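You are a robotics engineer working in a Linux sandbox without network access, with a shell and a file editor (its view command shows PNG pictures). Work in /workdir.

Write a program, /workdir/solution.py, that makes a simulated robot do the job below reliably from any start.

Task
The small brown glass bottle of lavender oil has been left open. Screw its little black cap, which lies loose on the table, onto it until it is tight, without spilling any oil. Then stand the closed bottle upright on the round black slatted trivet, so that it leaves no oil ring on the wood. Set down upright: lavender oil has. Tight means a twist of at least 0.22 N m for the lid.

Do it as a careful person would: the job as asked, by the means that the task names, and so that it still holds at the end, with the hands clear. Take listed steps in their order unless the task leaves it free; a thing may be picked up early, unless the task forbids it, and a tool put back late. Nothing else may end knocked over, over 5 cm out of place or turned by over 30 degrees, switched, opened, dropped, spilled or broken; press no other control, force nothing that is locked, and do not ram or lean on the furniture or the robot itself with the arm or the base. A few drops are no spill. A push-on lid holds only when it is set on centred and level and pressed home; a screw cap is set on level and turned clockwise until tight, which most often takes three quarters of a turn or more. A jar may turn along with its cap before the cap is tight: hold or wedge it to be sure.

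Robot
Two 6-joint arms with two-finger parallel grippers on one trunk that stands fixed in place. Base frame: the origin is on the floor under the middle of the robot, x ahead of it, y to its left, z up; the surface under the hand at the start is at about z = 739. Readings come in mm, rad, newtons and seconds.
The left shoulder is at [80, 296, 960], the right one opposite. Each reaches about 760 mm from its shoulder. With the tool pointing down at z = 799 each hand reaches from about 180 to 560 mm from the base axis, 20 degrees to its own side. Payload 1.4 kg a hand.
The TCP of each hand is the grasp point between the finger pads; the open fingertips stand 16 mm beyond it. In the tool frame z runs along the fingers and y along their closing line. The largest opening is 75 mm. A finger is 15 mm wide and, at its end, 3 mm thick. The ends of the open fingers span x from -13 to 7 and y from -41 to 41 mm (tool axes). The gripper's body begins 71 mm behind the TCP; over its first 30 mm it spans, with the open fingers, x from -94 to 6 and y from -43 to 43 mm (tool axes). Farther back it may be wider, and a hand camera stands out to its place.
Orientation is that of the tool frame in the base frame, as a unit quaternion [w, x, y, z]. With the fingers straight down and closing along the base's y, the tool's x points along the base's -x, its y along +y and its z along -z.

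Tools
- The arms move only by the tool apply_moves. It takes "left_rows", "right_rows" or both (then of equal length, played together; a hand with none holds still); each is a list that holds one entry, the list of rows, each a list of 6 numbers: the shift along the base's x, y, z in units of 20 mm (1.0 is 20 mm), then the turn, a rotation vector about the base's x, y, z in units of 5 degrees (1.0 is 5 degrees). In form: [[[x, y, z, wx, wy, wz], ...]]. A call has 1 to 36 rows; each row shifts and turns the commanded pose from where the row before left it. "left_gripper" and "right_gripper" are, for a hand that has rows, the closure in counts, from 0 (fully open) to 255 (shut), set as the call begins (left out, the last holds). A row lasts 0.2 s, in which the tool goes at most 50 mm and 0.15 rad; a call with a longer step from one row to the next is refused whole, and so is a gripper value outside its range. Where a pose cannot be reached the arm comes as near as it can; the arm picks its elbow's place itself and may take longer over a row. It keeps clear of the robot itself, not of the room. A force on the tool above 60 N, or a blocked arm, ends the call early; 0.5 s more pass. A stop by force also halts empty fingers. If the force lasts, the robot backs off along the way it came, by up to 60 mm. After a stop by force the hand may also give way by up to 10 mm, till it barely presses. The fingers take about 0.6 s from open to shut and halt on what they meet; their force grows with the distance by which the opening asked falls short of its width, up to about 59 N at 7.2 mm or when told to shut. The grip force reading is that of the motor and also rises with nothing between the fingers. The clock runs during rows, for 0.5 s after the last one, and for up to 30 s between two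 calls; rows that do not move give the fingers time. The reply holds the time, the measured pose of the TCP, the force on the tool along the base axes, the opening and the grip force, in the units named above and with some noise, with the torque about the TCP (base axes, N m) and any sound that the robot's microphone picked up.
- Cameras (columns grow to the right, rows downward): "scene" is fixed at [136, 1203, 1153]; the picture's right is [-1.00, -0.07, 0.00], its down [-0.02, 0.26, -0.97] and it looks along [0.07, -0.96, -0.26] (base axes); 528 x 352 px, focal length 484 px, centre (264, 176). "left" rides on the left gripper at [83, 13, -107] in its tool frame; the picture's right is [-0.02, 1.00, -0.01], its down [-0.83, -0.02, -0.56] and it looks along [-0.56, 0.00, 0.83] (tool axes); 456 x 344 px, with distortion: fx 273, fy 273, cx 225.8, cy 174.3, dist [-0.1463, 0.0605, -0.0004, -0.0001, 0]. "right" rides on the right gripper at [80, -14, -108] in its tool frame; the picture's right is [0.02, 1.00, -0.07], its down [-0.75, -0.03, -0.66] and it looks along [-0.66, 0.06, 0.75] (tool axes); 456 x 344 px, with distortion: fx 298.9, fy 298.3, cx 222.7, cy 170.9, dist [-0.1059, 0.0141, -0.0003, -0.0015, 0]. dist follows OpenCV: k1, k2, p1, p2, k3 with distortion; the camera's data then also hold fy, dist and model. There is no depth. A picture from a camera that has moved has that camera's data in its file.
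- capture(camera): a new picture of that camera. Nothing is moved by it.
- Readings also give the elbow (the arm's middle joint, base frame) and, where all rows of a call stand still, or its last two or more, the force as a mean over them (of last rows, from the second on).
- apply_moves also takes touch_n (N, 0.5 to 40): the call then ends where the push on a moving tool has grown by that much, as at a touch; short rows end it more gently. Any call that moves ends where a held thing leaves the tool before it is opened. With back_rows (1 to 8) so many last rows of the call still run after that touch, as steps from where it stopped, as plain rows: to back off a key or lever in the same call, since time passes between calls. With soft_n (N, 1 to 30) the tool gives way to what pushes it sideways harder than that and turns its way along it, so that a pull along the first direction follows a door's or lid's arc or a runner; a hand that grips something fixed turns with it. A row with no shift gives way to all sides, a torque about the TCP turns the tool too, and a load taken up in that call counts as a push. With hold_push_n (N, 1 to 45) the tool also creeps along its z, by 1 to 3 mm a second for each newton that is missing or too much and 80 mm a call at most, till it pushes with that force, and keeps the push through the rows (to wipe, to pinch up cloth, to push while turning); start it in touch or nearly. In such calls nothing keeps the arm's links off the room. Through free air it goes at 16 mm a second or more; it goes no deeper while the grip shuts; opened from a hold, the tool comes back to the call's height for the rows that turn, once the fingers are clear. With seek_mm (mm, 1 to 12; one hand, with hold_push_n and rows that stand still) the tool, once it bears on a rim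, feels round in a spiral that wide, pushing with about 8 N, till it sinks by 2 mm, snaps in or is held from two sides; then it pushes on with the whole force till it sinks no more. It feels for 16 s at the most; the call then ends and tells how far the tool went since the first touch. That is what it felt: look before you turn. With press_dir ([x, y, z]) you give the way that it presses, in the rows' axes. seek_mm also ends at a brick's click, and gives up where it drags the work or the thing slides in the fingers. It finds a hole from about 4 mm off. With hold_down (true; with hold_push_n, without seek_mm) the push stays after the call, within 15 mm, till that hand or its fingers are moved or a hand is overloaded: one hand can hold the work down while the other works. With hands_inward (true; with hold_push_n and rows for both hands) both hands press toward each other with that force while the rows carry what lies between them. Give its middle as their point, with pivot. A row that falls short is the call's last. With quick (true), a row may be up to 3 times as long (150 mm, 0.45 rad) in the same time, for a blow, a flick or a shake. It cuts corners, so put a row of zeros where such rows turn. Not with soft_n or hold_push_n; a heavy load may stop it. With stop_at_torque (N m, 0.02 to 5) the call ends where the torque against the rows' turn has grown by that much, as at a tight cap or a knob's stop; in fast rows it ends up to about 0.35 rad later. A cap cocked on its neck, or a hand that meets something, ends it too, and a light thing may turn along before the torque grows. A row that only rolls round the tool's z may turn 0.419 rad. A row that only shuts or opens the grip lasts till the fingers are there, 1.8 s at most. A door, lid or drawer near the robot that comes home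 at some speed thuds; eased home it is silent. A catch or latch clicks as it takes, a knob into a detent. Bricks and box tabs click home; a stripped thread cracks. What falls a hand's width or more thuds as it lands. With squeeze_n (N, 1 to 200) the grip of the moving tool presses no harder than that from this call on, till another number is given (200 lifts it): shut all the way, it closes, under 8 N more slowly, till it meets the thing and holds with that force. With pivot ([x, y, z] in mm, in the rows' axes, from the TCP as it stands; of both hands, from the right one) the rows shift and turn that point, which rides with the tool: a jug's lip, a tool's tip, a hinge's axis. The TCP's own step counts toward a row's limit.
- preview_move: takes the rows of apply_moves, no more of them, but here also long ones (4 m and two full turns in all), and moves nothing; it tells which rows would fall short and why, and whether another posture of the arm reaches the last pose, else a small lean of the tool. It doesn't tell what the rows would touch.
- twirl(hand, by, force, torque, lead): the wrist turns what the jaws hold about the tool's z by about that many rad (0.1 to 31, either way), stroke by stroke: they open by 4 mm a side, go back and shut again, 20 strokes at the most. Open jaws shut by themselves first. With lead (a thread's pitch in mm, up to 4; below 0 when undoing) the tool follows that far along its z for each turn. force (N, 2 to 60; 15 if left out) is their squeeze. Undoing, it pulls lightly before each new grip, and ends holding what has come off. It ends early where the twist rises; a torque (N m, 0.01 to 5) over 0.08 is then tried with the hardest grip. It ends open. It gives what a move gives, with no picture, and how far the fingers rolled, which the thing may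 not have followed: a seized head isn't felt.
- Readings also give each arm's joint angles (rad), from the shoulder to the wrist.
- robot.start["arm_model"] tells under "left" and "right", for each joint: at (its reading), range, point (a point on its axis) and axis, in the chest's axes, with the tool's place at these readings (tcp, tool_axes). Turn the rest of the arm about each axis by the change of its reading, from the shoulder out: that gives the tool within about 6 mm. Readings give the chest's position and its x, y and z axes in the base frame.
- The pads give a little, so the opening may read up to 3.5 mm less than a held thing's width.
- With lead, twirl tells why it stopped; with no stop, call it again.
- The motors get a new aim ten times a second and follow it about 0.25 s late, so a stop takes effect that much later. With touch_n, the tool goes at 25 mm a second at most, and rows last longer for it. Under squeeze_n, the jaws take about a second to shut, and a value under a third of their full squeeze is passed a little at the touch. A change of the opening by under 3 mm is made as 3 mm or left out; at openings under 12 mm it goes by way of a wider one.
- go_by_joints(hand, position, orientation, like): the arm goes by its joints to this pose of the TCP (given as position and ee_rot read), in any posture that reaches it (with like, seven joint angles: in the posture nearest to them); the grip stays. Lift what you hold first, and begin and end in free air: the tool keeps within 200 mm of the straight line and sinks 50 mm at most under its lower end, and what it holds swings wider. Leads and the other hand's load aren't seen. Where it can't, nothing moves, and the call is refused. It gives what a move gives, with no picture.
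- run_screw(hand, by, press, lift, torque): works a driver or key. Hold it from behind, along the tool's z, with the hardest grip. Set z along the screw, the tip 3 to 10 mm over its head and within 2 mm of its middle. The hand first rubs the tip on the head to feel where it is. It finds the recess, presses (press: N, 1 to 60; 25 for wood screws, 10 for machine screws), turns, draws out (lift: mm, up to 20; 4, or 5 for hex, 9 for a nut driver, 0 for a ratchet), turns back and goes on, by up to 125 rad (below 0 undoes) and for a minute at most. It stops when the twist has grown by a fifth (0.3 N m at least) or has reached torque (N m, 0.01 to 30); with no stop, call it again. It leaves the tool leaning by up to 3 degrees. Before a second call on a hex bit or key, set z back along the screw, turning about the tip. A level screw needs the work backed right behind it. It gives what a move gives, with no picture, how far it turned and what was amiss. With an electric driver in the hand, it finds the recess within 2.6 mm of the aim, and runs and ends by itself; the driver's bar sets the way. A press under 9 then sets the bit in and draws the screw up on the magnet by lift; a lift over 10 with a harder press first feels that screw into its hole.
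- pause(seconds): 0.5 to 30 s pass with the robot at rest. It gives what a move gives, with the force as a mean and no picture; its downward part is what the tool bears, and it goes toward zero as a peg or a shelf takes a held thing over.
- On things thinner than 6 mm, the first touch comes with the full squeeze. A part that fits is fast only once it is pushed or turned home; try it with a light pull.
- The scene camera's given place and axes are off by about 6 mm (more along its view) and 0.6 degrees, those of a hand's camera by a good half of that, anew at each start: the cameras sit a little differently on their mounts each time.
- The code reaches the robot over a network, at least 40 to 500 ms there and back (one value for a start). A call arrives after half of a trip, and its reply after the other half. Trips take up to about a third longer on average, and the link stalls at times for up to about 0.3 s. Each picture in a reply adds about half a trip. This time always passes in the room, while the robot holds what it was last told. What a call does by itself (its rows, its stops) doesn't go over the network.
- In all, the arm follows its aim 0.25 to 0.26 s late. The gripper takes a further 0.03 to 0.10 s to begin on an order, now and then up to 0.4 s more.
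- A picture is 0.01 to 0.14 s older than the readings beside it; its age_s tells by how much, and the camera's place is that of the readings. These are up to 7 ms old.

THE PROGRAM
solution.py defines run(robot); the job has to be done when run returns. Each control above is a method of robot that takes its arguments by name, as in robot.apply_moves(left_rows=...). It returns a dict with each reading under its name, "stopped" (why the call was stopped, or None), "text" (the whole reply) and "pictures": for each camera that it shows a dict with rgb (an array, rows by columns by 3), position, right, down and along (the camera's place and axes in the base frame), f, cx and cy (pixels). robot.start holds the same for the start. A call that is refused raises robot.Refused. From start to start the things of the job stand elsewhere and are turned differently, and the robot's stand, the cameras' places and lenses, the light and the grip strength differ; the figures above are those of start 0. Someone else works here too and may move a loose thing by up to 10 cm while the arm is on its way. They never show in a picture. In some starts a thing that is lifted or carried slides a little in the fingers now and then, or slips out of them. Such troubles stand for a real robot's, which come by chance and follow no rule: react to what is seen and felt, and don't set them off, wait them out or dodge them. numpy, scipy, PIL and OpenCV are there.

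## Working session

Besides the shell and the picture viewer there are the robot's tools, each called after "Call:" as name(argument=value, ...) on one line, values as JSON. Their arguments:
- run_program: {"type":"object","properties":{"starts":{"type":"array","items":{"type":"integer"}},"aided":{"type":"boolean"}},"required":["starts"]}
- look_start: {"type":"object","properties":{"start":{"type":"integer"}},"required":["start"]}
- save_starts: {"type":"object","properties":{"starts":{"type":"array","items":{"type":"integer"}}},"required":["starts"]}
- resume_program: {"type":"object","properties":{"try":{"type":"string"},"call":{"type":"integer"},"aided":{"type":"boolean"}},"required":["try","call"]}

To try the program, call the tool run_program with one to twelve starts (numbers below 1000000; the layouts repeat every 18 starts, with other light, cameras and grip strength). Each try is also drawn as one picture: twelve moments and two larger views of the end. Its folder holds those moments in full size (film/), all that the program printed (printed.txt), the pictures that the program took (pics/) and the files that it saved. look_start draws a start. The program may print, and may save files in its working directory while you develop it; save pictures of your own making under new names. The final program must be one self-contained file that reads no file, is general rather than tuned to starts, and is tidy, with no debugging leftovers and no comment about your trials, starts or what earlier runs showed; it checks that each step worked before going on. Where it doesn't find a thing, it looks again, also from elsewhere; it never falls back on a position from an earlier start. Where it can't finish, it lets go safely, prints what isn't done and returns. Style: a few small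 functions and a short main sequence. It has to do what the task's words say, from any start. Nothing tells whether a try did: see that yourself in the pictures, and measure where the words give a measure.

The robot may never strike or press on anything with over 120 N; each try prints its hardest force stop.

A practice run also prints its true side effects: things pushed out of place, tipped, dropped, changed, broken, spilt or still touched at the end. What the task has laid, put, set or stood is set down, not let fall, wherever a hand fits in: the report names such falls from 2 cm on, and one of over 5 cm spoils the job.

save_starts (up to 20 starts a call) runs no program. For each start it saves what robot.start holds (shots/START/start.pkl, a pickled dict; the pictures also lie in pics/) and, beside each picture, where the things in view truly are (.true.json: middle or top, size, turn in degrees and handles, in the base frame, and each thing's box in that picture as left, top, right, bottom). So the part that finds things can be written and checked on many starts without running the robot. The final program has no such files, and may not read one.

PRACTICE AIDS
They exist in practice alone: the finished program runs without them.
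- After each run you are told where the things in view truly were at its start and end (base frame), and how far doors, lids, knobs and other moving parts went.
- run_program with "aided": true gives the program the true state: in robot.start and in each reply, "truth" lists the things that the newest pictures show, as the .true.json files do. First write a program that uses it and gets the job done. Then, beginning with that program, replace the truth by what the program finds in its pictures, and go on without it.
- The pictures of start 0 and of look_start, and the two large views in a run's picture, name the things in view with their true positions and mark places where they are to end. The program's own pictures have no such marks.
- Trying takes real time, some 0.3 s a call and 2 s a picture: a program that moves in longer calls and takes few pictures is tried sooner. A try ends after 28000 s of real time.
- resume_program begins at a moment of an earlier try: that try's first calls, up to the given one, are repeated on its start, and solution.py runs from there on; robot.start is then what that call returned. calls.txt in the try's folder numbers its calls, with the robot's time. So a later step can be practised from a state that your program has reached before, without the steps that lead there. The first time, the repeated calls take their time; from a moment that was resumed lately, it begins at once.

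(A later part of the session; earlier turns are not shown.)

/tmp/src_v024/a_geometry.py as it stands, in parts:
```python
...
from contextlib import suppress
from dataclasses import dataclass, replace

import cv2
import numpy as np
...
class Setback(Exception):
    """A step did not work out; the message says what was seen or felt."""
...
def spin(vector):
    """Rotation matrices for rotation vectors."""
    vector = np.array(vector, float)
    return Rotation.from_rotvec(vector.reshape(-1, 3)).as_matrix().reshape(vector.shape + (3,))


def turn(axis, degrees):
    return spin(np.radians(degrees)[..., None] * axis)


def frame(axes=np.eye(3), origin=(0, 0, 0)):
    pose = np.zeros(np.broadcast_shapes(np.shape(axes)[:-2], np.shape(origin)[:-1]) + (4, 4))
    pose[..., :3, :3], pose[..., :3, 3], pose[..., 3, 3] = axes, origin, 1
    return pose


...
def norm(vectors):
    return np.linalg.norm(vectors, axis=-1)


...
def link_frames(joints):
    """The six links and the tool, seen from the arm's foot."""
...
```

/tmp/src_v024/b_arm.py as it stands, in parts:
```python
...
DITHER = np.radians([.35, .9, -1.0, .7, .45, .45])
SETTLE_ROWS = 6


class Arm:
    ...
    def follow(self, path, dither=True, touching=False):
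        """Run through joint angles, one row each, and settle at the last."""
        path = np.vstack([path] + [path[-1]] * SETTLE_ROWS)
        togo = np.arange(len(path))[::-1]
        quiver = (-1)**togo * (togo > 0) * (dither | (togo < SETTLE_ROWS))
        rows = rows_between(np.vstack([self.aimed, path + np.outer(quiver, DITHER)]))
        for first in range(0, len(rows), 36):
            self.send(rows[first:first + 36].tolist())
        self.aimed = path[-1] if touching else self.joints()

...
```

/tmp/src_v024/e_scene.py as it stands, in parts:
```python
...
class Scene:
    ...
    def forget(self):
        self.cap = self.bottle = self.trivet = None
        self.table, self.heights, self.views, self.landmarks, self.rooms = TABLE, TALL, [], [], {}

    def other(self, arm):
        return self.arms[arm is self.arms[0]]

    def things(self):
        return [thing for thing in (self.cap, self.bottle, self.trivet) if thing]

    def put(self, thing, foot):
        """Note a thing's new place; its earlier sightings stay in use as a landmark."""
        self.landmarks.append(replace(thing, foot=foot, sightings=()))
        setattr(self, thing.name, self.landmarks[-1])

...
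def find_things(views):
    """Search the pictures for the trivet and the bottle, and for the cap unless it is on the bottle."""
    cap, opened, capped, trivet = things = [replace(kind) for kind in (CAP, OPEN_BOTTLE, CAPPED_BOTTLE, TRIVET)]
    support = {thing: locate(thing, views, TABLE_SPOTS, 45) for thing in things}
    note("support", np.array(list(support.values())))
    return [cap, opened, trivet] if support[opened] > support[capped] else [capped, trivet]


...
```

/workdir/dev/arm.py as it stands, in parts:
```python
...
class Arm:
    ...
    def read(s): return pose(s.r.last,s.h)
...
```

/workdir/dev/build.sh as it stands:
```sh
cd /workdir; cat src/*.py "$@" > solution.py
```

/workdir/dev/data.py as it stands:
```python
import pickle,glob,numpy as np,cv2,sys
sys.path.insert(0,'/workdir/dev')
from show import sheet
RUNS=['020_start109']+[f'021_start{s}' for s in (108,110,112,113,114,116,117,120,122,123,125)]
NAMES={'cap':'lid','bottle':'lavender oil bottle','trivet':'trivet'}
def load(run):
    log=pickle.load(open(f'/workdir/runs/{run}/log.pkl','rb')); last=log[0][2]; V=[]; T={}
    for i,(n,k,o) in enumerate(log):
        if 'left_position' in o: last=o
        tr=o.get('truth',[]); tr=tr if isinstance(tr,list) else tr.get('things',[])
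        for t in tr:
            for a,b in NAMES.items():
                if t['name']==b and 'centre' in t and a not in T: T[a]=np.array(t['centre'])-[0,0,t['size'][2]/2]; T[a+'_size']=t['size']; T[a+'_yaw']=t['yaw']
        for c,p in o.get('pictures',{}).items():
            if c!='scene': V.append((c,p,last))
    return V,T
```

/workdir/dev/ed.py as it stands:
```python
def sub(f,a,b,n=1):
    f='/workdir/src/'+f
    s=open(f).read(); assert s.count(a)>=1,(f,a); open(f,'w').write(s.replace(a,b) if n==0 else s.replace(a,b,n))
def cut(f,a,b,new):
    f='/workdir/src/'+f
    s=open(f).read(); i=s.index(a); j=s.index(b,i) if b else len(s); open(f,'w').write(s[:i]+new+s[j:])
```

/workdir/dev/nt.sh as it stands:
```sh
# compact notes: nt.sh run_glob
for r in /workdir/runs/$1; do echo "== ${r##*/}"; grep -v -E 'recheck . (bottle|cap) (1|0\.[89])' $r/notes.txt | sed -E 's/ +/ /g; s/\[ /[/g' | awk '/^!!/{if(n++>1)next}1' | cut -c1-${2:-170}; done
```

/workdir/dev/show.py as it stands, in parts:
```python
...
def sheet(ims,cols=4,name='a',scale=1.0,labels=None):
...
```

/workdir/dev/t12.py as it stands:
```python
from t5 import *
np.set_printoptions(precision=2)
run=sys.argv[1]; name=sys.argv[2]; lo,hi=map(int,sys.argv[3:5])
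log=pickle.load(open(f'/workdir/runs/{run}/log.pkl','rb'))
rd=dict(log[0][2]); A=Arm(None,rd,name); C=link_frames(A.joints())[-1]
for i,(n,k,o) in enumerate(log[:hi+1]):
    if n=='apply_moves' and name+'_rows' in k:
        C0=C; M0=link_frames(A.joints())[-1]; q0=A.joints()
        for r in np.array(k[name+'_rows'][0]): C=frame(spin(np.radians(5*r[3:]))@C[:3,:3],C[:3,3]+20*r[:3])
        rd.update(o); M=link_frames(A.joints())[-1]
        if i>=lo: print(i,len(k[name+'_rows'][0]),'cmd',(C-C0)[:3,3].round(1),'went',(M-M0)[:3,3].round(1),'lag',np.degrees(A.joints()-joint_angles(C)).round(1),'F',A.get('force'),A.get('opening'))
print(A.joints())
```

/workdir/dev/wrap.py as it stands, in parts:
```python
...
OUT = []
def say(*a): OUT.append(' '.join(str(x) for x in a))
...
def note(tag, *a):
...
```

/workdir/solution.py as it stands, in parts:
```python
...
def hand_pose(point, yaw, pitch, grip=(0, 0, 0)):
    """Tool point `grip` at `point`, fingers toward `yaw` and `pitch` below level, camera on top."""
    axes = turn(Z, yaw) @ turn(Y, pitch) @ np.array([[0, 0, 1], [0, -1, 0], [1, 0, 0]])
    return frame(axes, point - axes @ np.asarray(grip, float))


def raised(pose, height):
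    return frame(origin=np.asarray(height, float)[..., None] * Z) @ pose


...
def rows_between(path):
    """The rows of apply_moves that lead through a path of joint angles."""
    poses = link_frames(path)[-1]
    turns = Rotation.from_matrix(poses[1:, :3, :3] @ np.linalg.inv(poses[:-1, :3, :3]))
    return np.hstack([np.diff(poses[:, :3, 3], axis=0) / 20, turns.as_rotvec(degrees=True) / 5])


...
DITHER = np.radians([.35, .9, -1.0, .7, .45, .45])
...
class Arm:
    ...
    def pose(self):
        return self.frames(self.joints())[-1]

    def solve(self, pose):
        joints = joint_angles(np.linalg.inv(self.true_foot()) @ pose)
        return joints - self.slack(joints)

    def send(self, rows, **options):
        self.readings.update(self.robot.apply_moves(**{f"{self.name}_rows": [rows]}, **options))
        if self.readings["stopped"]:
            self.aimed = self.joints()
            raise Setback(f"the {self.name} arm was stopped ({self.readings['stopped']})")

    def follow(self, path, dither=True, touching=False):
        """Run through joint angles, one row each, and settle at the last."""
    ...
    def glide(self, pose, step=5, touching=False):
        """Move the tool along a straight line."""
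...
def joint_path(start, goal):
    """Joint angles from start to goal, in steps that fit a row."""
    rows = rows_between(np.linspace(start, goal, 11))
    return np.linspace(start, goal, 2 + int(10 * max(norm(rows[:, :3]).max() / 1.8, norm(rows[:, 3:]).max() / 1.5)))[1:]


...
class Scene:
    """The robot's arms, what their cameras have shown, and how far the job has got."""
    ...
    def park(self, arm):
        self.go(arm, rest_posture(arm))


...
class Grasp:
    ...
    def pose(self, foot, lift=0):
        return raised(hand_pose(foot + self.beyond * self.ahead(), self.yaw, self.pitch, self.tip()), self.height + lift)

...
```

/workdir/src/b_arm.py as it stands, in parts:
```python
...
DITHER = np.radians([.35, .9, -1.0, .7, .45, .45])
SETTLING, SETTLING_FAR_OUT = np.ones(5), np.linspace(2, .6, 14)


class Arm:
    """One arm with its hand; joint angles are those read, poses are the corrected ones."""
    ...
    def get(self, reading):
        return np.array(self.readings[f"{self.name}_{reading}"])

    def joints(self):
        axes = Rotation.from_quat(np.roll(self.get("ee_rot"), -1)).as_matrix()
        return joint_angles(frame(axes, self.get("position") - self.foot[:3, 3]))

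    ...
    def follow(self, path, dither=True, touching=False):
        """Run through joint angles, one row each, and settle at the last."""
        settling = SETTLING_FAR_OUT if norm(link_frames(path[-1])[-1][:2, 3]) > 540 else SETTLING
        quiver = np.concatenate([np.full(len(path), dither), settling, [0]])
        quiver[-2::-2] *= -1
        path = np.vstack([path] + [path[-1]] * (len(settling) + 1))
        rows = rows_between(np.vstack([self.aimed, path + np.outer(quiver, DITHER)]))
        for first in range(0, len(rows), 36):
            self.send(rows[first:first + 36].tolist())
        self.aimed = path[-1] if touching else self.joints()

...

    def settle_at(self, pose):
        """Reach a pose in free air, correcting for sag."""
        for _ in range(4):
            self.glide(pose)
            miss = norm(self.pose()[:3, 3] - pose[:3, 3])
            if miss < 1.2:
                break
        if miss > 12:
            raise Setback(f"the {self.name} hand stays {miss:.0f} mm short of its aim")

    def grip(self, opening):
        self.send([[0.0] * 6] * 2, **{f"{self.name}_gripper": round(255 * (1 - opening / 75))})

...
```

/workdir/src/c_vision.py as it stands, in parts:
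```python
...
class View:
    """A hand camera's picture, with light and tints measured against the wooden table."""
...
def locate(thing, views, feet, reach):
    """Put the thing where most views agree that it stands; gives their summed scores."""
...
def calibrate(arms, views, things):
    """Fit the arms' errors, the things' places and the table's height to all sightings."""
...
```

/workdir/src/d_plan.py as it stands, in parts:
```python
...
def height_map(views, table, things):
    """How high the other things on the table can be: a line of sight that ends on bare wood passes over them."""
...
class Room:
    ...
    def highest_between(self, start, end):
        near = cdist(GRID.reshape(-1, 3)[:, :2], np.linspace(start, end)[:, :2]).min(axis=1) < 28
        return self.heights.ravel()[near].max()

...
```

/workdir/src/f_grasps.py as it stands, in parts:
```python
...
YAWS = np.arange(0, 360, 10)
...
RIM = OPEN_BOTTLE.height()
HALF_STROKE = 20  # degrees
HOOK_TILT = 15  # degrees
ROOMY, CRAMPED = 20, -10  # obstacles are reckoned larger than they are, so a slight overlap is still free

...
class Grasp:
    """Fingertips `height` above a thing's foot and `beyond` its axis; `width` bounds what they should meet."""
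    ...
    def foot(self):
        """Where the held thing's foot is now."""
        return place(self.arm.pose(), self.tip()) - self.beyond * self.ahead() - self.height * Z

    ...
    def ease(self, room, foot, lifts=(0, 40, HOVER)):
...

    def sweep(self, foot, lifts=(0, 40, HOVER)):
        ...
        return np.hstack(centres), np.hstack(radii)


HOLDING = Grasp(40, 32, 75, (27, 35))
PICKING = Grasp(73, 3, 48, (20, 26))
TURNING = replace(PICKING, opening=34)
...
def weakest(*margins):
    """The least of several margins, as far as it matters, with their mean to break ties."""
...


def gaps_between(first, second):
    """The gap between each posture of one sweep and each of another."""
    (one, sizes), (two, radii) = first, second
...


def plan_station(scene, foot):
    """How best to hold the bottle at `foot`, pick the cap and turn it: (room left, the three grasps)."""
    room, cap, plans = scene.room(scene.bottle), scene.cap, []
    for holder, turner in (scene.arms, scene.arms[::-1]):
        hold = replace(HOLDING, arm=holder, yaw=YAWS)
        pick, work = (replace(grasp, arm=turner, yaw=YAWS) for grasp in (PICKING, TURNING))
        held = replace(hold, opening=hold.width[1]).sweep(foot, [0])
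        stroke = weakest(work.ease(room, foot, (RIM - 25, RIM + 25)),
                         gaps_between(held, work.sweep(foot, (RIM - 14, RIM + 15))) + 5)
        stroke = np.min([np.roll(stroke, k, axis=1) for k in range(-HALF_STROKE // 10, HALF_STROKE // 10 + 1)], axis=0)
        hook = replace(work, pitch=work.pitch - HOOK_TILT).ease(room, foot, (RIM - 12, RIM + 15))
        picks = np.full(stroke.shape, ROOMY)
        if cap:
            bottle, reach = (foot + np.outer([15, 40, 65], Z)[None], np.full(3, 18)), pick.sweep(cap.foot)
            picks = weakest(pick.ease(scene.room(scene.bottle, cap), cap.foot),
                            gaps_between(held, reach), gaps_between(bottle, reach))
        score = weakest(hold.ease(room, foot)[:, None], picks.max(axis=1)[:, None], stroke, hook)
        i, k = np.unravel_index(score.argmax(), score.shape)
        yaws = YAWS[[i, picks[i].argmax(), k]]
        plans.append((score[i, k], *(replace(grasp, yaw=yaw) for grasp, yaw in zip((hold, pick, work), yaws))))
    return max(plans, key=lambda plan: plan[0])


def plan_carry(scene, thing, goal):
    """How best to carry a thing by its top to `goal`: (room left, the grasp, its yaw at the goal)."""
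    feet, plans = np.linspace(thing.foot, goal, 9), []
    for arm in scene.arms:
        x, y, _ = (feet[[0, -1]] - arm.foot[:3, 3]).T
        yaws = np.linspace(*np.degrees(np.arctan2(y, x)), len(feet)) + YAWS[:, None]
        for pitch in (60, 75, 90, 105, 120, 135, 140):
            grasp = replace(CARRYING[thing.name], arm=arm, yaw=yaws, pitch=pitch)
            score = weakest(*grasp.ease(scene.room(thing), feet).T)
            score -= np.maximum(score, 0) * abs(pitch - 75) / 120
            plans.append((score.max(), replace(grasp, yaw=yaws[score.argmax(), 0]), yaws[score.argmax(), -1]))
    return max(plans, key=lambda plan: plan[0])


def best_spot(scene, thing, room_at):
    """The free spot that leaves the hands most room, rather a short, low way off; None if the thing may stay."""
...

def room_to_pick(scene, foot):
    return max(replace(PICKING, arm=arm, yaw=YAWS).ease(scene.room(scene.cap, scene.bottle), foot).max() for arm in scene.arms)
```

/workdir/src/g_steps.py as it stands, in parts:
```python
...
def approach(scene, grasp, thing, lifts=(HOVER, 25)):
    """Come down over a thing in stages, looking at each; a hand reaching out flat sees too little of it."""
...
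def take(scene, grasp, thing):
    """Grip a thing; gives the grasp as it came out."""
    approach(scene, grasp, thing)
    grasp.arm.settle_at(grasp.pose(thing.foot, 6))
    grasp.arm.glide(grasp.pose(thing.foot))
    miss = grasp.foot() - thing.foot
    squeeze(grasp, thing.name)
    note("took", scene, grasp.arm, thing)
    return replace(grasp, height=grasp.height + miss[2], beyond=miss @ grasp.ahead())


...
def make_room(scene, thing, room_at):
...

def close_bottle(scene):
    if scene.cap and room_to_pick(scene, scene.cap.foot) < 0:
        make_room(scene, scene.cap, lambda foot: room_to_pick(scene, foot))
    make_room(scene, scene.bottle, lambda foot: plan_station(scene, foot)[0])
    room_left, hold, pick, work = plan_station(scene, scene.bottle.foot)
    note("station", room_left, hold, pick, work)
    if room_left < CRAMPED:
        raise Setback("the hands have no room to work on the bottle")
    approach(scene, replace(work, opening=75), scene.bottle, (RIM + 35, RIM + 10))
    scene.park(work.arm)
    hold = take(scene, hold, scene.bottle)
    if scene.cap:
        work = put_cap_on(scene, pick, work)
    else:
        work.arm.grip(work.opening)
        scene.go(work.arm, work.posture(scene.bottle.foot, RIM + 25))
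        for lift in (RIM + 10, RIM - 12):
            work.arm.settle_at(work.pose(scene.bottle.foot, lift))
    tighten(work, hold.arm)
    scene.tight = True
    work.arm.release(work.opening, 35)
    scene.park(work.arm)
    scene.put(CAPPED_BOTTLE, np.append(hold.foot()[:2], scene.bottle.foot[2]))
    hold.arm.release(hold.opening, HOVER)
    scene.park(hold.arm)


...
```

```bash
cd /workdir/dev && cat > t13.py <<'E'
from t5 import *
run=sys.argv[1]; name=sys.argv[2]; lo,hi=map(int,sys.argv[3:5])
log=pickle.load(open(f'/workdir/runs/{run}/log.pkl','rb'))
rd=dict(log[0][2]); A=Arm(None,rd,name); C=link_frames(A.joints())[-1]; t0=0
for i,(n,k,o) in enumerate(log[:hi+1]):
    rows=k.get(name+'_rows',[[]])[0]; C0=C
    for r in np.array(rows): C=frame(spin(np.radians(5*r[3:]))@C[:3,:3],C[:3,3]+20*r[:3])
    if name+'_position' in o:
        rd.update(o); M=link_frames(A.joints())[-1]
        if i>=lo: print(i,n[:4],len(rows),'dt %.1f'%(o['time']-t0-.2*len(rows)),'dz %.1f'%(C-C0)[2,3],'lag',(M-C)[:3,3].round(1),'last',np.array(rows)[-3:,2]*20 if rows else '',o[name+'_joint angles'][1:5])
        t0=o['time']
E
python t13.py 026_start161 right 46 55; python t13.py 026_start161 left 160 170; cat ../runs/025_start115/notes.txt | tail -10
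```

```text
46 appl 36 dt 1.1 dz -152.2 lag [-1.1  2.6 -2.5] last [ 9.2 -8.1  6.9] [1.407, 0.0, 0.281, 0.545]
47 appl 1 dt 0.9 dz -3.2 lag [0.9 1.6 2.5] last [-3.2] [1.412, 0.0, 0.267, 0.55]
48 appl 16 dt 0.9 dz -3.2 lag [-2.   0.6 -8.6] last [-8.1  6.9 -3.2] [1.351, 0.0, 0.433, 0.468]
49 appl 18 dt 1.0 dz 11.1 lag [-2.5  0.9 -5.5] last [-8.1  6.9 -3.2] [1.333, 0.0, 0.426, 0.471]
50 appl 16 dt 0.9 dz -3.1 lag [-0.9 -0.5  2.5] last [-8.1  6.9 -3.2] [1.337, 0.0, 0.4, 0.485]
51 appl 17 dt 0.9 dz -8.0 lag [ -3.9  -2.  -15.5] last [-8.1  6.9 -3.2] [1.375, 0.0, 0.403, 0.482]
52 appl 0 dt 3.8 dz 0.0 lag [ -3.9  -2.  -15.3] last  [1.375, 0.0, 0.403, 0.482]
53 appl 16 dt 1.0 dz 0.1 lag [-0.8 -1.  -0.7] last [-8.   6.9 -3.2] [1.36, 0.0, 0.393, 0.487]
54 appl 2 dt 1.1 dz 0.0 lag [-1.1 -0.6 -4.1] last [0. 0.] [1.358, 0.0, 0.408, 0.469]
55 appl 26 dt 0.9 dz 49.4 lag [0.3 1.  8.1] last [-8.   6.9 -3.2] [1.292, 0.0, 0.309, 0.616]
160 appl 36 dt 1.1 dz -177.2 lag [ 0.3 -3.3  7. ] last [-16.7  15.6 -14.5] [1.346, 0.0, 0.443, 0.536]
161 appl 8 dt 1.0 dz 7.0 lag [-1.  -1.3 -0.2] last [-7.8  6.7 -3.1] [1.342, 0.0, 0.454, 0.529]
162 appl 16 dt 0.9 dz -1.6 lag [-1.7 -0.4 -5.3] last [-7.8  6.7 -3.1] [1.377, 0.0, 0.396, 0.569]
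163 appl 17 dt 0.9 dz 5.1 lag [ -3.1  -0.8 -10.1] last [-7.8  6.7 -3.1] [1.351, 0.0, 0.454, 0.532]
164 appl 16 dt 1.0 dz 4.8 lag [ -2.4   0.4 -11.5] last [-7.8  6.7 -3.1] [1.377, 0.0, 0.389, 0.571]
165 appl 16 dt 1.0 dz 1.4 lag [-1.9 -0.5 -6.8] last [-7.8  6.7 -3.1] [1.349, 0.0, 0.424, 0.553]
166 appl 27 dt 0.9 dz -59.7 lag [-0.9 -1.3 -1.1] last [-7.9  6.8 -3.1] [1.379, 0.0, 0.581, 0.363]
167 appl 17 dt 0.9 dz -5.7 lag [-2.5 -0.1 -7.6] last [-7.9  6.8 -3.1] [1.396, 0.0, 0.586, 0.358]
168 appl 17 dt 0.9 dz 6.5 lag [-0.2 -0.6  1. ] last [-7.9  6.8 -3.1] [1.391, 0.0, 0.545, 0.391]
169 appl 17 dt 0.9 dz -8.6 lag [-2.1  2.3 -8.5] last [-7.9  6.8 -3.1] [1.398, 0.0, 0.59, 0.356]
170 appl 18 dt 1.0 dz -9.6 lag [-0.  -0.8 -0.5] last [-7.9  6.8 -3.1] [1.421, 0.0, 0.565, 0.333]
570 c1.0 dead [   6  161 -311  167   -2   -4] mid [ -33  121 -165  107   -6  -26] mm [-0.4  0.4 -0.9]
570 c1.3 dead [   9  102 -257  141    0   -5] mid [ -31  194 -218  141    5  -39] mm [-0.2  0.9  2.2]
570 1.6-.6 dead [ 0 22 -2  8  4 -3] mid [ -43  143 -210  145    2  -46] mm [-0.7 -0.  -2. ]
570 2-.6 dead [  0 -82  72 -39 -15  14] mid [ -52  141 -156   97    7  -47] mm [ 1.  -0.1  4.1]
570 2.4-.8 dead [ -4  48 -83  42   2   3] mid [ -47  198 -393  227    0  -51] mm [ 0.1 -0.3 -0.7]
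660 c1.0 dead [ -7  23 -13   9   5   4] mid [ 12  39 -45   7  -6  28] mm [ 0.1 -0.7 -1.9]
660 c1.3 dead [ -4  19  -7 -13  -3  12] mid [ 16  48 -58  32 -16  29] mm [ 0.6 -0.4 -1.2]
660 1.6-.6 dead [ -1  11   7  -3 -12   7] mid [  1  55  11 -43  -2  15] mm [-0.1 -0.6 -1.7]
660 2-.6 dead [-6 -2  0  7 13 -6] mid [ 4 27  0  0 -1 25] mm [-0.  -0.4  0.2]
660 2.4-.8 dead [  2   7  17  -9  -5 -11] mid [  5  61 -91  50  -4  16] mm [-0.4 -0.2 -1.8]
```

```bash
cd /workdir && cat > dev/e10.py <<'E'
def run(robot):
    S=Scene(robot)
    for a in S.arms: S.park(a)
    one=np.ones((1,6))
    sched={'0':np.zeros((3,1))*one,'.5x7':np.full((7,1),.5)*one,'.75x7':np.full((7,1),.75)*one,'1x5':np.ones((5,6)),'1.1-.2x11':np.linspace(1.1,.2,11)[:,None]*one,'1x5 j1*.6':np.ones((5,1))*[1,.6,1,1,1,1]}
    a=S.arms[1]
    for p,yaw,pitch in (((440,-150,930),120,73),((570,-50,880),90,73),((680,-20,860),205,140)):
        q=a.solve(hand_pose(np.array(p,float),yaw,pitch)); a.follow(joint_path(a.aimed,a.solve(hand_pose(np.array(p)+[-20.,0,70],yaw,pitch))),dither=False); a.follow(joint_path(a.aimed,q),dither=False); q=a.aimed; P=a.pose()
        for name,amp in sched.items():
            R=[]
            for dz in (8,0,-6,-12,-4,5,0):
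                g=a.solve(raised(P,dz)); A=np.vstack([amp[:1]*0,amp[:1],amp[:1],amp,amp[:1]*0]); A[-2::-2]*=-1
                path=np.vstack([q,(q+g)/2]+[g]*(len(A)-2))
                a.send(rows_between(path+A*DITHER).tolist()); q=g; R.append((a.pose()-raised(P,dz))[:3,3])
            R=np.array(R); say(p[0],name,'sd',R.std(0),'mean',R.mean(0),'z',R[:,2])
        a.aimed=a.joints(); a.glide(raised(a.pose(),60),step=15)
E
cat src/*.py dev/e10.py dev/wrap.py > solution.py
```

```text
(no output)
```

Call:
run_program(starts=[161], aided=true)

```text
start 161: the program ran to its end; ended at 398 s after 137 calls; force stops 0; side effects: none; picture: runs/027_start161/film.png
truly, at the start (base frame, mm): lavender oil bottle middle [585.0, 78.0, 783.0], turned -174.0 degrees; trivet top [572.0, -341.0, 761.0], turned -37.0 degrees; double hot plate plug middle [330.0, -81.0, 795.0], turned 178.0 degrees; wooden spoon middle [373.0, 266.0, 905.0], turned 32.0 degrees; small cooking pot middle [416.0, 271.0, 855.0], turned -92.0 degrees; double hot plate cord middle [374.0, 35.0, 753.0]; right heat knob middle [287.0, 322.0, 772.0], turned to 0.0 degrees (shut 0.0, open 130.0); double hot plate middle [402.0, 413.0, 776.0], turned -84.0 degrees; trivet middle [572.0, -341.0, 752.0], turned -37.0 degrees; jar lid middle [325.0, -537.0, 864.0], turned -102.0 degrees; jam jar middle [325.0, -537.0, 804.0], turned -102.0 degrees
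truly, at the end (base frame, mm): lavender oil bottle middle [585.0, 78.0, 783.0], turned -174.0 degrees; trivet top [572.0, -341.0, 761.0], turned -37.0 degrees; wooden spoon middle [373.0, 266.0, 905.0], turned 32.0 degrees; lid middle [681.0, 22.0, 752.0], turned -50.0 degrees; small cooking pot middle [416.0, 271.0, 855.0], turned -92.0 degrees; right heat knob middle [287.0, 322.0, 772.0], turned to 0.0 degrees (shut 0.0, open 130.0); double hot plate middle [402.0, 413.0, 776.0], turned -84.0 degrees; double hot plate cord middle [374.0, 35.0, 753.0]; trivet middle [572.0, -341.0, 752.0], turned -37.0 degrees; double hot plate plug middle [330.0, -81.0, 795.0], turned 178.0 degrees; glass water bottle middle [692.0, 494.0, 888.0], turned 179.0 degrees
truly, parts that move: right heat knob turns from 0 (shut) to 130 (open) degrees: 0 at the start, 0 to 0 on the way, 0 at the end
```

```bash
cd /workdir; cat runs/027*/notes.txt
```

```text
!! 3 ['right hand out of reach, approached as far as the arm can: row 7 (row 7: joint 4 at its end (1 is at the shoulder); short by 8.0 mm and 0.052 rad)']
440 0 sd [0.5 0.2 2. ] mean [2.2 0.  3.7] z [0.8 4.9 5.3 6.7 2.2 1.6 4.4]
440 .5x7 sd [0.6 0.4 1.6] mean [1.4 0.1 2.3] z [ 2.4  1.6  5.5  2.3  2.8 -0.2  1.6]
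440 .75x7 sd [0.7 0.4 1.6] mean [ 1.2 -0.1  0.8] z [-1.7  2.7  0.3  2.9  1.5 -0.4  0. ]
440 1x5 sd [0.6 0.2 0.4] mean [ 0.7 -0.2  0.3] z [-0.2  0.4  0.3  0.2  0.   0.4  1. ]
440 1.1-.2x11 sd [0.4 0.4 0.4] mean [ 1.1 -0.2  1.7] z [1.5 1.6 1.7 2.  2.1 0.9 1.8]
440 1x5 j1*.6 sd [0.5 0.6 1.2] mean [ 0.5 -0.6 -0.6] z [-1.9  1.6 -1.2 -0.1 -1.6  0.7 -1.4]
!! 47 ['right hand out of reach, approached as far as the arm can: row 4 (row 4: joint 4 at its end (1 is at the shoulder); short by 9.0 mm and 0.017 rad)']
!! 48 ['right hand out of reach, approached as far as the arm can: row 2 (row 2: joint 4 at its end (1 is at the shoulder); short by 30.0 mm and 0.105 rad)']
570 0 sd [3.8 1.3 5.4] mean [4.4 1.8 4.8] z [ 7.  -2.9 10.1 -1.1  0.4  9.2 10.9]
570 .5x7 sd [2.4 1.3 5.6] mean [4.2 2.2 2.9] z [10.6  4.6  5.3  3.2  1.4 -9.3  4.4]
!! 64 ["right hand out of reach, approached as far as the arm can: row 1 (row 1: the arm can't take that pose from this posture; short by 9.0 mm and 0.017 rad)"]
570 .75x7 sd [2.5 0.3 3.2] mean [ 0.2  1.1 -8.8] z [ -3.   -9.  -11.4 -12.7 -11.8  -6.6  -6.9]
570 1x5 sd [1.2 0.4 3.4] mean [-0.6  1.  -8.6] z [ -2.7 -11.3 -13.2  -5.7  -8.   -7.6 -11.7]
570 1.1-.2x11 sd [1.5 0.4 4.8] mean [ 0.9  1.6 -3.9] z [ -0.6 -11.2  -0.2  -2.5 -11.5  -0.4  -1. ]
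570 1x5 j1*.6 sd [1.1 0.9 2.5] mean [ -1.6   1.2 -10.3] z [ -5.5 -12.2  -9.4 -10.1 -12.1  -8.8 -13.8]
680 0 sd [1.5 0.3 4.2] mean [-1.  -0.2 -2.9] z [ 4.4 -4.4 -5.7 -4.6 -5.9  2.9 -6.9]
680 .5x7 sd [1.1 0.7 4.9] mean [-2.3 -0.4 -8.7] z [-10.3 -16.   -0.3  -5.1 -13.6  -6.1  -9.5]
680 .75x7 sd [0.8 0.9 4.2] mean [-2.  -1.  -8.9] z [-13.8  -5.3  -4.9  -8.9  -5.4 -16.5  -7.8]
680 1x5 sd [1.4 1.2 6. ] mean [-0.9 -0.4 -2.8] z [ -2.3 -14.7   1.8  -0.3  -7.4   5.1  -1.7]
680 1.1-.2x11 sd [0.5 0.4 3.1] mean [-0.8 -0.  -4.4] z [-0.3 -9.7 -3.9 -5.3 -0.1 -6.3 -5.6]
680 1x5 j1*.6 sd [1.  1.1 3.9] mean [-1.  -1.4 -4.3] z [  0.9 -12.6  -3.2  -4.6  -3.5  -5.3  -1.9]
```

```bash
cd /workdir/dev && python - <<'E'
from ed import *
sub('b_arm.py','''SETTLING, SETTLING_FAR_OUT = np.ones(5), np.linspace(2, .6, 14)
''','''SETTLE_ROWS = 6
''')
cut('b_arm.py','        settling = SETTLING_FAR','        rows = rows_between(np.vstack([self.aimed','''        path = np.vstack([path] + [path[-1]] * SETTLE_ROWS)
        togo = np.arange(len(path))[::-1]
        quiver = (-1)**togo * (togo > 0) * (dither | (togo < SETTLE_ROWS))
''')
cut('b_arm.py','    def settle_at','    def grip','''    def settle_at(self, pose, within=1.2):
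        """Reach a pose in free air, correcting for sag; by halves where the joints stick and jump."""
        for tries in range(6):
            if tries > 1:
                self.aimed = (self.aimed + self.solve(pose)) / 2
            self.glide(pose)
            miss = norm(self.pose()[:3, 3] - pose[:3, 3])
            if miss < max(within, .7 * tries):
                break
        if miss > 15:
            raise Setback(f"the {self.name} hand stays {miss:.0f} mm short of its aim")

''')
sub('g_steps.py','''    grasp.arm.glide(grasp.pose(thing.foot))
''','''    grasp.arm.settle_at(grasp.pose(thing.foot), within=4)
''')
sub('f_grasps.py','ROOMY, CRAMPED = 20, -10','ROOMY, CRAMPED = 20, -5')
E
cat > t14.py <<'E'
"""light scenes (no views) from the first survey of logged runs -> /tmp/scenes.pkl"""
from t5 import *
import os
def first_survey(run):
    log=pickle.load(open(f'/workdir/runs/{run}/log.pkl','rb'))
    end=[int(l.split()[0]) for l in open(f'/workdir/runs/{run}/notes.txt') if ' survey ' in l][0] if run>'022' else len(log)
    rd=dict(log[0][2]); A={c:Arm(None,rd,c) for c in ('left','right')}; views=[]
    for n,k,o in log[:end+1]:
        if 'left_position' in o: rd.update(o)
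        views+=[View(A[c],p) for c,p in o.get('pictures',{}).items() if c!='scene']
    rd.pop('pictures',None)
    S=Scene.__new__(Scene); S.forget(); S.arms=list(A.values()); things=find_things(views)
    for reach in (45,5):
        for t in things: locate(t,views,[t.foot],reach)
        calibrate(S.arms,views,things)
    S.cap,S.bottle,S.trivet=things; S.table=things[0].foot[2]; S.heights=height_map(views,S.table,things)
    for t in things: t.sightings=()
    return S
SC=pickle.load(open('/workdir/dev/scenes.pkl','rb')) if os.path.exists('/workdir/dev/scenes.pkl') else {}
if __name__=='__main__':
    for run in sys.argv[1:] or RUNS+['024_start111','026_start133','026_start136','024_start119','026_start161','024_start143']:
        SC[run]=first_survey(run)
    pickle.dump(SC,open('/workdir/dev/scenes.pkl','wb'))
E
time python t14.py; ls -la scenes.pkl
```

```text
-rw-r--r-- 1 agent agent 1974723 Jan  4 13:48 scenes.pkl
real	4m38.431s
user	5m34.848s
sys	0m1.555s
```

```bash
cd /workdir/dev && python - <<'E'
from ed import *
cut('f_grasps.py','def plan_station','def plan_carry','''def standing(foot, heights, radius):
    """Balls that cover a round thing, in the form of a sweep."""
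    return foot + np.outer(heights, Z)[None], np.full(len(heights), radius)


def plan_station(scene, foot, cap_foot):
    """How best to hold the bottle at `foot`, pick the cap if given and turn it: (room left, the three grasps)."""
    room, plans = scene.room(scene.bottle, scene.cap), []
    for holder, turner in (scene.arms, scene.arms[::-1]):
        hold = replace(HOLDING, arm=holder, yaw=YAWS)
        pick, work = (replace(grasp, arm=turner, yaw=YAWS) for grasp in (PICKING, TURNING))
        held = replace(hold, opening=hold.width[1]).sweep(foot, [0])
        stroke = weakest(work.ease(room, foot, (RIM - 25, RIM + 25)),
                         gaps_between(held, work.sweep(foot, (RIM - 14, RIM + 15))) + 5)
        stroke = ndimage.minimum_filter1d(stroke, HALF_STROKE // 5 + 1, mode="wrap")
        hook = replace(work, pitch=work.pitch - HOOK_TILT).ease(room, foot, (RIM - 12, RIM + 15))
        picks = np.full(stroke.shape, ROOMY)
        if cap_foot is not None:
            reach = pick.sweep(cap_foot)
            picks = weakest(pick.ease(room, cap_foot), gaps_between(standing(foot, [15, 40, 65], 18), reach),
                            gaps_between(held, reach), gaps_between(hold.sweep(foot), standing(cap_foot, [9], 18)))
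        score = weakest(hold.ease(room, foot)[:, None], picks.max(axis=1)[:, None], stroke, hook)
        i, k = np.unravel_index(score.argmax(), score.shape)
        yaws = YAWS[[i, picks[i].argmax(), k]]
        plans.append((score[i, k], *(replace(grasp, yaw=yaw) for grasp, yaw in zip((hold, pick, work), yaws))))
    return max(plans, key=lambda plan: plan[0])


''')
cut('f_grasps.py','def room_to_pick',None,'''def cap_at_hand(scene):
    """Where the loose cap is, if a hand can pick it there."""
    room = scene.room(scene.cap, scene.bottle)
    for arm in scene.arms:
        if scene.cap and replace(PICKING, arm=arm, yaw=YAWS).ease(room, scene.cap.foot).max() > CRAMPED:
            return scene.cap.foot
    return None
''')
cut('g_steps.py','def close_bottle','    approach(scene, replace(work','''def arrange(scene):
    """Move the bottle, then the cap, if that gives the hands more room; gives the grasps to hold, pick and turn."""
    cap_foot = cap_at_hand(scene)
    make_room(scene, scene.bottle, lambda foot: plan_station(scene, foot, cap_foot)[0])
    if scene.cap:
        make_room(scene, scene.cap, lambda foot: plan_station(scene, scene.bottle.foot, foot)[0])
    room_left, *grasps = plan_station(scene, scene.bottle.foot, scene.cap and scene.cap.foot)
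    note("station", room_left, *grasps)
    if room_left < CRAMPED:
        raise Setback("the hands have no room to work on the bottle")
    return grasps


def close_bottle(scene):
    hold, pick, work = arrange(scene)
''')
E
cat > t8.py <<'E'
from t14 import *
import copy
def d(p): return f'{p[0]:.0f} '+p[1].arm.name[0]+f' p{p[1].pitch} '+' '.join(f'{getattr(g,"yaw",g):.0f}' for g in p[1:])
def dry(S):
    o=[]
    def mr(t,f):
        s=best_spot(S,t,f)
        if s is not None: o.append(f'{t.name}->{s[:2]} '+d(plan_carry(S,t,s))); S.put(t,s)
    c=cap_at_hand(S)
    mr(S.bottle,lambda f:plan_station(S,f,c)[0])
    mr(S.cap,lambda f:plan_station(S,S.bottle.foot,f)[0])
    a,b=plan_station(S,S.bottle.foot,S.cap.foot),plan_carry(S,S.bottle,S.trivet.foot+18*Z)
    return min(a[0],b[0]),' | '.join(o+['station '+d(a),'carry '+d(b)])
if __name__=='__main__':
  for run in SC:
    if sys.argv[1:] and str(int(run[9:])%18) not in sys.argv[1:]: continue
    S=copy.deepcopy(SC[run]); t0=time.time()
    print(int(run[9:])%18,S.cap.foot[:2].round(),S.bottle.foot[:2].round(),dry(S)[1],round(time.time()-t0))
E
OMP_NUM_THREADS=1 python t8.py 3 6 7 10 11 12 14 17 1
```

```text
1 [200. -81.] [ 450. -173.] bottle->[290. -30.] 16 r p75 288 320 | station 10 l p40 250 140 130 | carry 22 l p75 235 274 16
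6 [ 211. -142.] [ 417. -176.] bottle->[ 260. -120.] 19 r p90 189 212 | station 2 l p40 220 100 120 | carry 22 l p75 215 231 10
12 [ 218. -101.] [ 462. -102.] bottle->[320. -90.] 22 r p75 316 329 | station 6 l p40 250 120 140 | carry 22 l p75 234 251 17
14 [271. -22.] [491. -92.] bottle->[290.  30.] 17 r p75 326 355 | station 13 l p40 260 110 140 | carry 22 l p75 230 267 13
17 [685.  24.] [589.  81.] bottle->[440. -60.] 5 l p120 167 147 | cap->[560. -60.] 9 l p140 156 144 | station 10 l p40 250 90 120 | carry 12 r p105 222 186 16
3 [248. -65.] [390. -45.] bottle->[350.   0.] 22 r p75 288 296 | station 13 l p40 260 120 140 | carry 22 l p75 234 264 13
7 [ 264. -118.] [ 343. -201.] bottle->[ 230. -150.] 22 r p75 229 251 | station -3 r p40 90 210 210 | carry 22 l p75 221 245 21
10 [235. -84.] [ 294. -141.] bottle->[320. -30.] 22 r p75 284 296 | station 13 l p40 250 110 130 | carry 15 l p90 168 177 14
11 [ 212. -124.] [ 269. -195.] bottle->[290. -90.] 22 r p75 257 272 | station 10 l p40 240 140 120 | carry 22 l p75 231 261 14
17 [687.  23.] [591.  80.] bottle->[440. -30.] 8 l p120 167 149 | cap->[560. -30.] 3 l p140 156 147 | station 7 l p40 240 90 120 | carry 16 r p75 105 65 17
17 [685.  22.] [589.  79.] bottle->[470. -90.] 11 l p120 167 146 | cap->[ 590. -120.] 3 l p140 156 142 | station 7 l p40 250 80 110 | carry 22 r p75 97 65 16
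```

```bash
cd /workdir/dev && cat > t15.py <<'E'
from t8 import *
ims=[]
for run in SC:
    if str(int(run[9:])%18) not in sys.argv[1:]: continue
    S=copy.deepcopy(SC[run]); h=S.room().heights; print(run,S.trivet.foot)
    im=cv2.applyColorMap(np.clip(h/220*255,0,255).astype(np.uint8),cv2.COLORMAP_TURBO)[75:10:-1,115:15:-1,::-1]; ims.append(cv2.resize(im,None,fx=5,fy=5,interpolation=0))
    room=S.room(S.bottle)
    for x in range(470,199,-30):
        print(x,' | '.join(' '.join('  .' if room.highest_between(f,f) else '%3.0f'%plan_station(S,f,c)[0] for y in range(210,-241,-45) for f in [np.array([x,y,S.table])]) for c in (S.cap.foot,None)))
sheet(ims,cols=2)
E
OMP_NUM_THREADS=1 python t15.py 6 7
```

```text
021_start114 [257.6  76.5 739.5]
470 -46 -44 -43 -42   .   . -21   .   .   .   . | -26 -14 -14 -15   .   . -20   .   .   .   .
440 -46 -46 -43 -41 -15 -18 -15 -39 -40 -42   . | -14  -8 -12 -12 -14 -18  -8  -7 -16 -25   .
410 -45 -45 -42 -31 -11 -12 -20 -33 -41 -28 -31 |  -0 -11 -12 -12  -9 -12  -7   0  -9 -11 -31
380 -45 -45 -42 -26 -19 -11 -13 -33 -32 -21 -41 |  -2 -11 -11 -11 -12 -11  -7   8   1  -2 -40
350 -45 -45   .   .   .  -9 -13 -13 -17 -20 -28 |   4 -13   .   .   .  -9  -7  -6 -10 -16 -26
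320 -45   .   .   .   .   .  -6 -11  -2 -20 -25 |   2   .   .   .   .   .  -6 -10  -2 -20 -24
290 -45   .   .   .   .   . -11  -5   1 -12 -22 | -11   .   .   .   .   .   8  -5   1 -11 -22
260 -43   .   .   .   .   . -11  -1  -9 -17 -23 | -11   .   .   .   .   .  13  -1  -1 -16 -10
230 -43   .   .   .   .   . -11  -2   . -15 -28 | -11   .   .   .   .   .  13   7   . -14 -10
200 -43   .   .   .   .   . -12   .   . -11 -35 | -12   .   .   .   .   .  -6   .   .  -9 -11
026_start133 [312.6  44.2 740.2]
470 -42 -43 -43 -39 -15 -33 -34 -41 -41 -41   . | -41 -14 -11 -23 -10 -33 -17 -19 -11 -34   .
440 -42 -42 -43 -38 -18  -9 -20 -28 -38 -28   . | -32  -8 -11 -12  -9  -9 -10  -9  -5 -21   .
410 -42 -42 -40   .   .   . -11 -27 -22 -28   . | -19  -3 -12   .   .   .  -7   6  -1  -8   .
380 -41 -42   .   .   .   . -11 -11 -11 -24 -38 |  -4  -1   .   .   .   .  -1   8  -1   7 -37
350 -42 -42   .   .   .   .   . -11  -9 -21 -20 | -14 -12   .   .   .   .   .  -5  -9 -14 -20
320 -38 -37   .   .   .   .   . -11  -9 -17 -17 | -12 -12   .   .   .   .   . -11  -9 -16 -15
290 -40 -39   .   .   .   .   .   . -10 -13 -24 | -11 -11   .   .   .   .   .   .  -9  -8  -3
260 -39 -39   .   .   .   . -11   .   . -17 -31 | -11 -11   .   .   .   .  13   .   .   2   6
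230 -40 -12   .   .   .   .  -9   .  -3 -19 -38 | -11 -11   .   .   .   .  13   .   4  12   8
200 -40  -9  -9  -6   . -12 -11 -10  -8 -28 -41 |  -7  -9  -9  -6   .  -5  -6  -9   3   3   3
```

View /workdir/v/a.png

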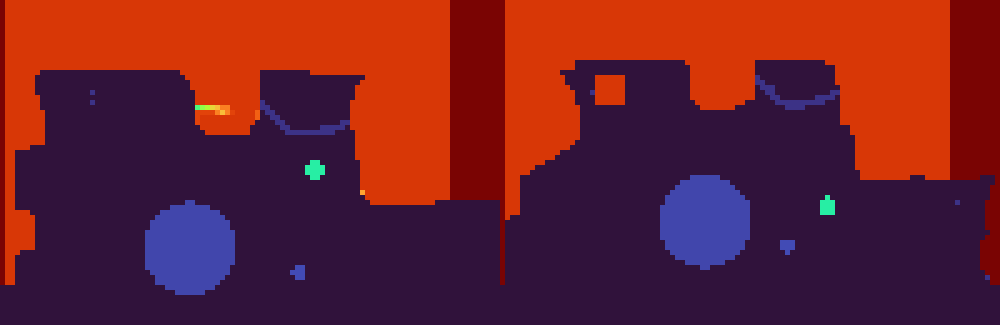

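```bash
cd /workdir/dev && cat > /tmp/s.py <<'E'
import sys; sys.path.insert(0,'/workdir/dev')
from t8 import *
S=SC['021_start108']; L,R=S.arms; foot=np.array([300,-60,S.table])
for p,h in ((40,32),(40,38),(40,44),(43,38),(43,42),(46,32),(46,36),(46,40),(50,28),(50,32),(54,24),(54,28)):
    hold=replace(HOLDING,arm=L,yaw=np.array([250]),pitch=p,height=h,opening=35); o=[]
    for tp in (73,67):
        work=replace(TURNING,arm=R,yaw=np.arange(90,200,10),pitch=tp)
        o.append(gaps_between(hold.sweep(foot,[0]),work.sweep(foot,(RIM-14,RIM+15)))[0].round().astype(int))
    print(p,h,'wing',round(h+68.5*np.sin(np.radians(p))-90*np.cos(np.radians(p))),*o)
E
python /tmp/s.py
```

```text
40 32 wing 7 [  0   4   6   7   9  11  12   6  -1  -8 -15] [ 4  6  6  7  8 11 11 10  8  1 -6]
40 38 wing 13 [ -5  -1   2   3   5   8   7   6   0  -7 -14] [-2  1  2  3  5  7  5  5  5 -1 -5]
40 44 wing 19 [-10  -5  -1   0   3   3   1   1   1  -5 -11] [-7 -3 -1  0  2  2 -1 -1  0 -6 -9]
43 38 wing 19 [ -5  -2   0   2   4   7   6   5   0  -6 -12] [-5 -3  0  2  4  5  4  3  3 -4 -5]
43 42 wing 23 [ -8  -5  -2   0   2   3   2   2   1  -5 -10] [-9 -6 -3  0  2  2  0 -1  1 -7 -8]
46 32 wing 19 [ 1  2  3  5  7  9  7  5  0 -4 -9] [-1  1  2  4  6  9  6  4  4  0 -2]
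46 36 wing 23 [-3 -1  0  2  4  7  6  5  1 -4 -8] [-5 -3 -1  2  4  6  4  4  2 -4 -4]
46 40 wing 27 [-7 -5 -3  0  3  3  2  3  0 -4 -6] [-8 -7 -4 -1  2  2  0  0 -1 -7 -7]
50 28 wing 23 [ 2  3  3  4  5  7  4  3  4  0 -5] [ 5  4  5  6  7  7  3  1  1 -1 -7]
50 32 wing 27 [-2 -1  0  1  2  3  3  2  3  0 -5] [ 1  1  2  3  4  5  3  0  1 -2 -6]
54 24 wing 27 [  2   2   3   4   4   5   2   1   1  -5 -14] [  6   6   7   7   7   4   0  -1   0  -6 -14]
54 28 wing 31 [ -2  -1   0   1   1   2   0   0   1  -5 -13] [  3   3   3   3   3   3  -1  -2  -1  -5 -13]
```

```bash
cd /workdir/dev && python - <<'E'
from ed import *
sub('a_geometry.py','from dataclasses import dataclass, replace\n','from dataclasses import dataclass, replace\nfrom itertools import product\n')
sub('f_grasps.py','HOLDING = Grasp(40, 32, 75, (27, 35))','HOLDING = [Grasp(40, 32, 75, (27, 35)), Grasp(52, 27, 75, (27, 35))]')
sub('f_grasps.py','''    for holder, turner in (scene.arms, scene.arms[::-1]):
        hold = replace(HOLDING, arm=holder, yaw=YAWS)
        pick, work = (replace(grasp, arm=turner, yaw=YAWS)''','''    for holder, holding in product(scene.arms, HOLDING):
        hold = replace(holding, arm=holder, yaw=YAWS)
        pick, work = (replace(grasp, arm=scene.other(holder), yaw=YAWS)''')
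cut('f_grasps.py','def cap_at_hand',None,'''def room_for_bottle(scene, foot):
    """The room left with the bottle at `foot`; it counts for less if the cap would have to be moved too."""
    room_left = plan_station(scene, foot, None)[0]
    if scene.cap and room_left > CRAMPED:
        return max(plan_station(scene, foot, scene.cap.foot)[0], room_left - 8)
    return room_left - 8
''')
cut('g_steps.py','    cap_foot = cap_at_hand','    if scene.cap:\n        make_room','''    make_room(scene, scene.bottle, lambda foot: room_for_bottle(scene, foot))
''')
E
sed -i 's/    c=cap_at_hand(S)//; s/lambda f:plan_station(S,f,c)\[0\]/lambda f:room_for_bottle(S,f)/' t8.py
(OMP_NUM_THREADS=1 python t8.py 0 1 2 3 4 5 6 7 8 > /tmp/a.txt & OMP_NUM_THREADS=1 python t8.py 9 10 11 12 14 15 17 > /tmp/b.txt; wait; cat /tmp/a.txt /tmp/b.txt)
```

```text
1 [200. -81.] [ 450. -173.] bottle->[290. -30.] 16 r p75 288 320 | station 10 l p40 250 140 130 | carry 22 l p75 235 274 32
0 [ 222. -111.] [384.  47.] bottle->[260.  30.] 22 l p75 262 247 | station 13 l p40 250 220 140 | carry 22 l p75 87 144 26
2 [ 216. -107.] [ 337. -105.] station 8 l p52 250 110 150 | carry 22 l p75 234 248 30
4 [ 217. -160.] [ 272. -173.] bottle->[ 290. -120.] 22 r p75 101 108 | station 13 l p40 240 120 120 | carry 22 l p75 219 238 21
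5 [ 251. -118.] [ 302. -110.] bottle->[320. -60.] 22 r p75 108 113 | station 14 l p40 250 110 130 | carry 22 l p75 226 269 30
6 [ 211. -142.] [ 417. -176.] bottle->[ 290. -120.] 22 r p75 289 308 | station 9 l p52 230 120 130 | carry 22 l p75 219 231 22
8 [ 230. -135.] [ 271. -190.] bottle->[ 320. -120.] 22 r p75 268 275 | station 13 l p40 240 120 120 | carry 22 l p75 232 256 25
3 [248. -65.] [390. -45.] bottle->[350.   0.] 22 r p75 288 296 | station 13 l p40 260 120 140 | carry 22 l p75 234 264 26
7 [ 264. -118.] [ 343. -201.] bottle->[350. -90.] 22 r p75 259 276 | station 7 l p52 240 100 140 | carry 22 l p75 237 245 25
9 [216. -55.] [448. -82.] bottle->[350.   0.] 22 r p75 319 336 | station 13 l p40 260 130 140 | carry 22 l p75 44 94 26
12 [ 218. -101.] [ 462. -102.] bottle->[350. -90.] 22 r p75 316 326 | station 9 l p52 250 110 150 | carry 22 l p75 237 251 32
14 [271. -22.] [491. -92.] bottle->[290.  30.] 17 r p75 326 355 | station 13 l p40 260 110 140 | carry 22 l p75 230 267 22
15 [ 231. -109.] [ 246. -172.] bottle->[320. -60.] 22 l p75 222 236 | station 13 l p40 250 110 130 | carry 22 l p75 226 260 20
17 [685.  24.] [589.  81.] bottle->[440. -30.] 10 l p120 177 159 | cap->[560. -60.] 9 l p140 156 144 | station 10 l p52 250 90 120 | carry 16 r p75 105 66 32
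10 [235. -84.] [ 294. -141.] bottle->[320. -30.] 22 r p75 284 296 | station 13 l p40 250 110 130 | carry 15 l p90 168 177 24
11 [ 212. -124.] [ 269. -195.] bottle->[290. -90.] 22 r p75 257 272 | station 10 l p52 250 140 120 | carry 22 l p75 231 261 24
17 [687.  23.] [591.  80.] bottle->[440. -30.] 8 l p120 167 149 | cap->[560. -60.] 3 l p140 156 144 | station 10 l p52 250 90 120 | carry 16 r p75 105 65 32
17 [685.  22.] [589.  79.] bottle->[440. -30.] 8 l p120 167 149 | cap->[560. -60.] 4 l p140 156 144 | station 10 l p52 250 90 120 | carry 19 r p75 105 65 32
```

```bash
cd /workdir
bash dev/build.sh dev/wrap.py && python -c "import ast;ast.parse(open('solution.py').read())"
```

```text
(no output)
```

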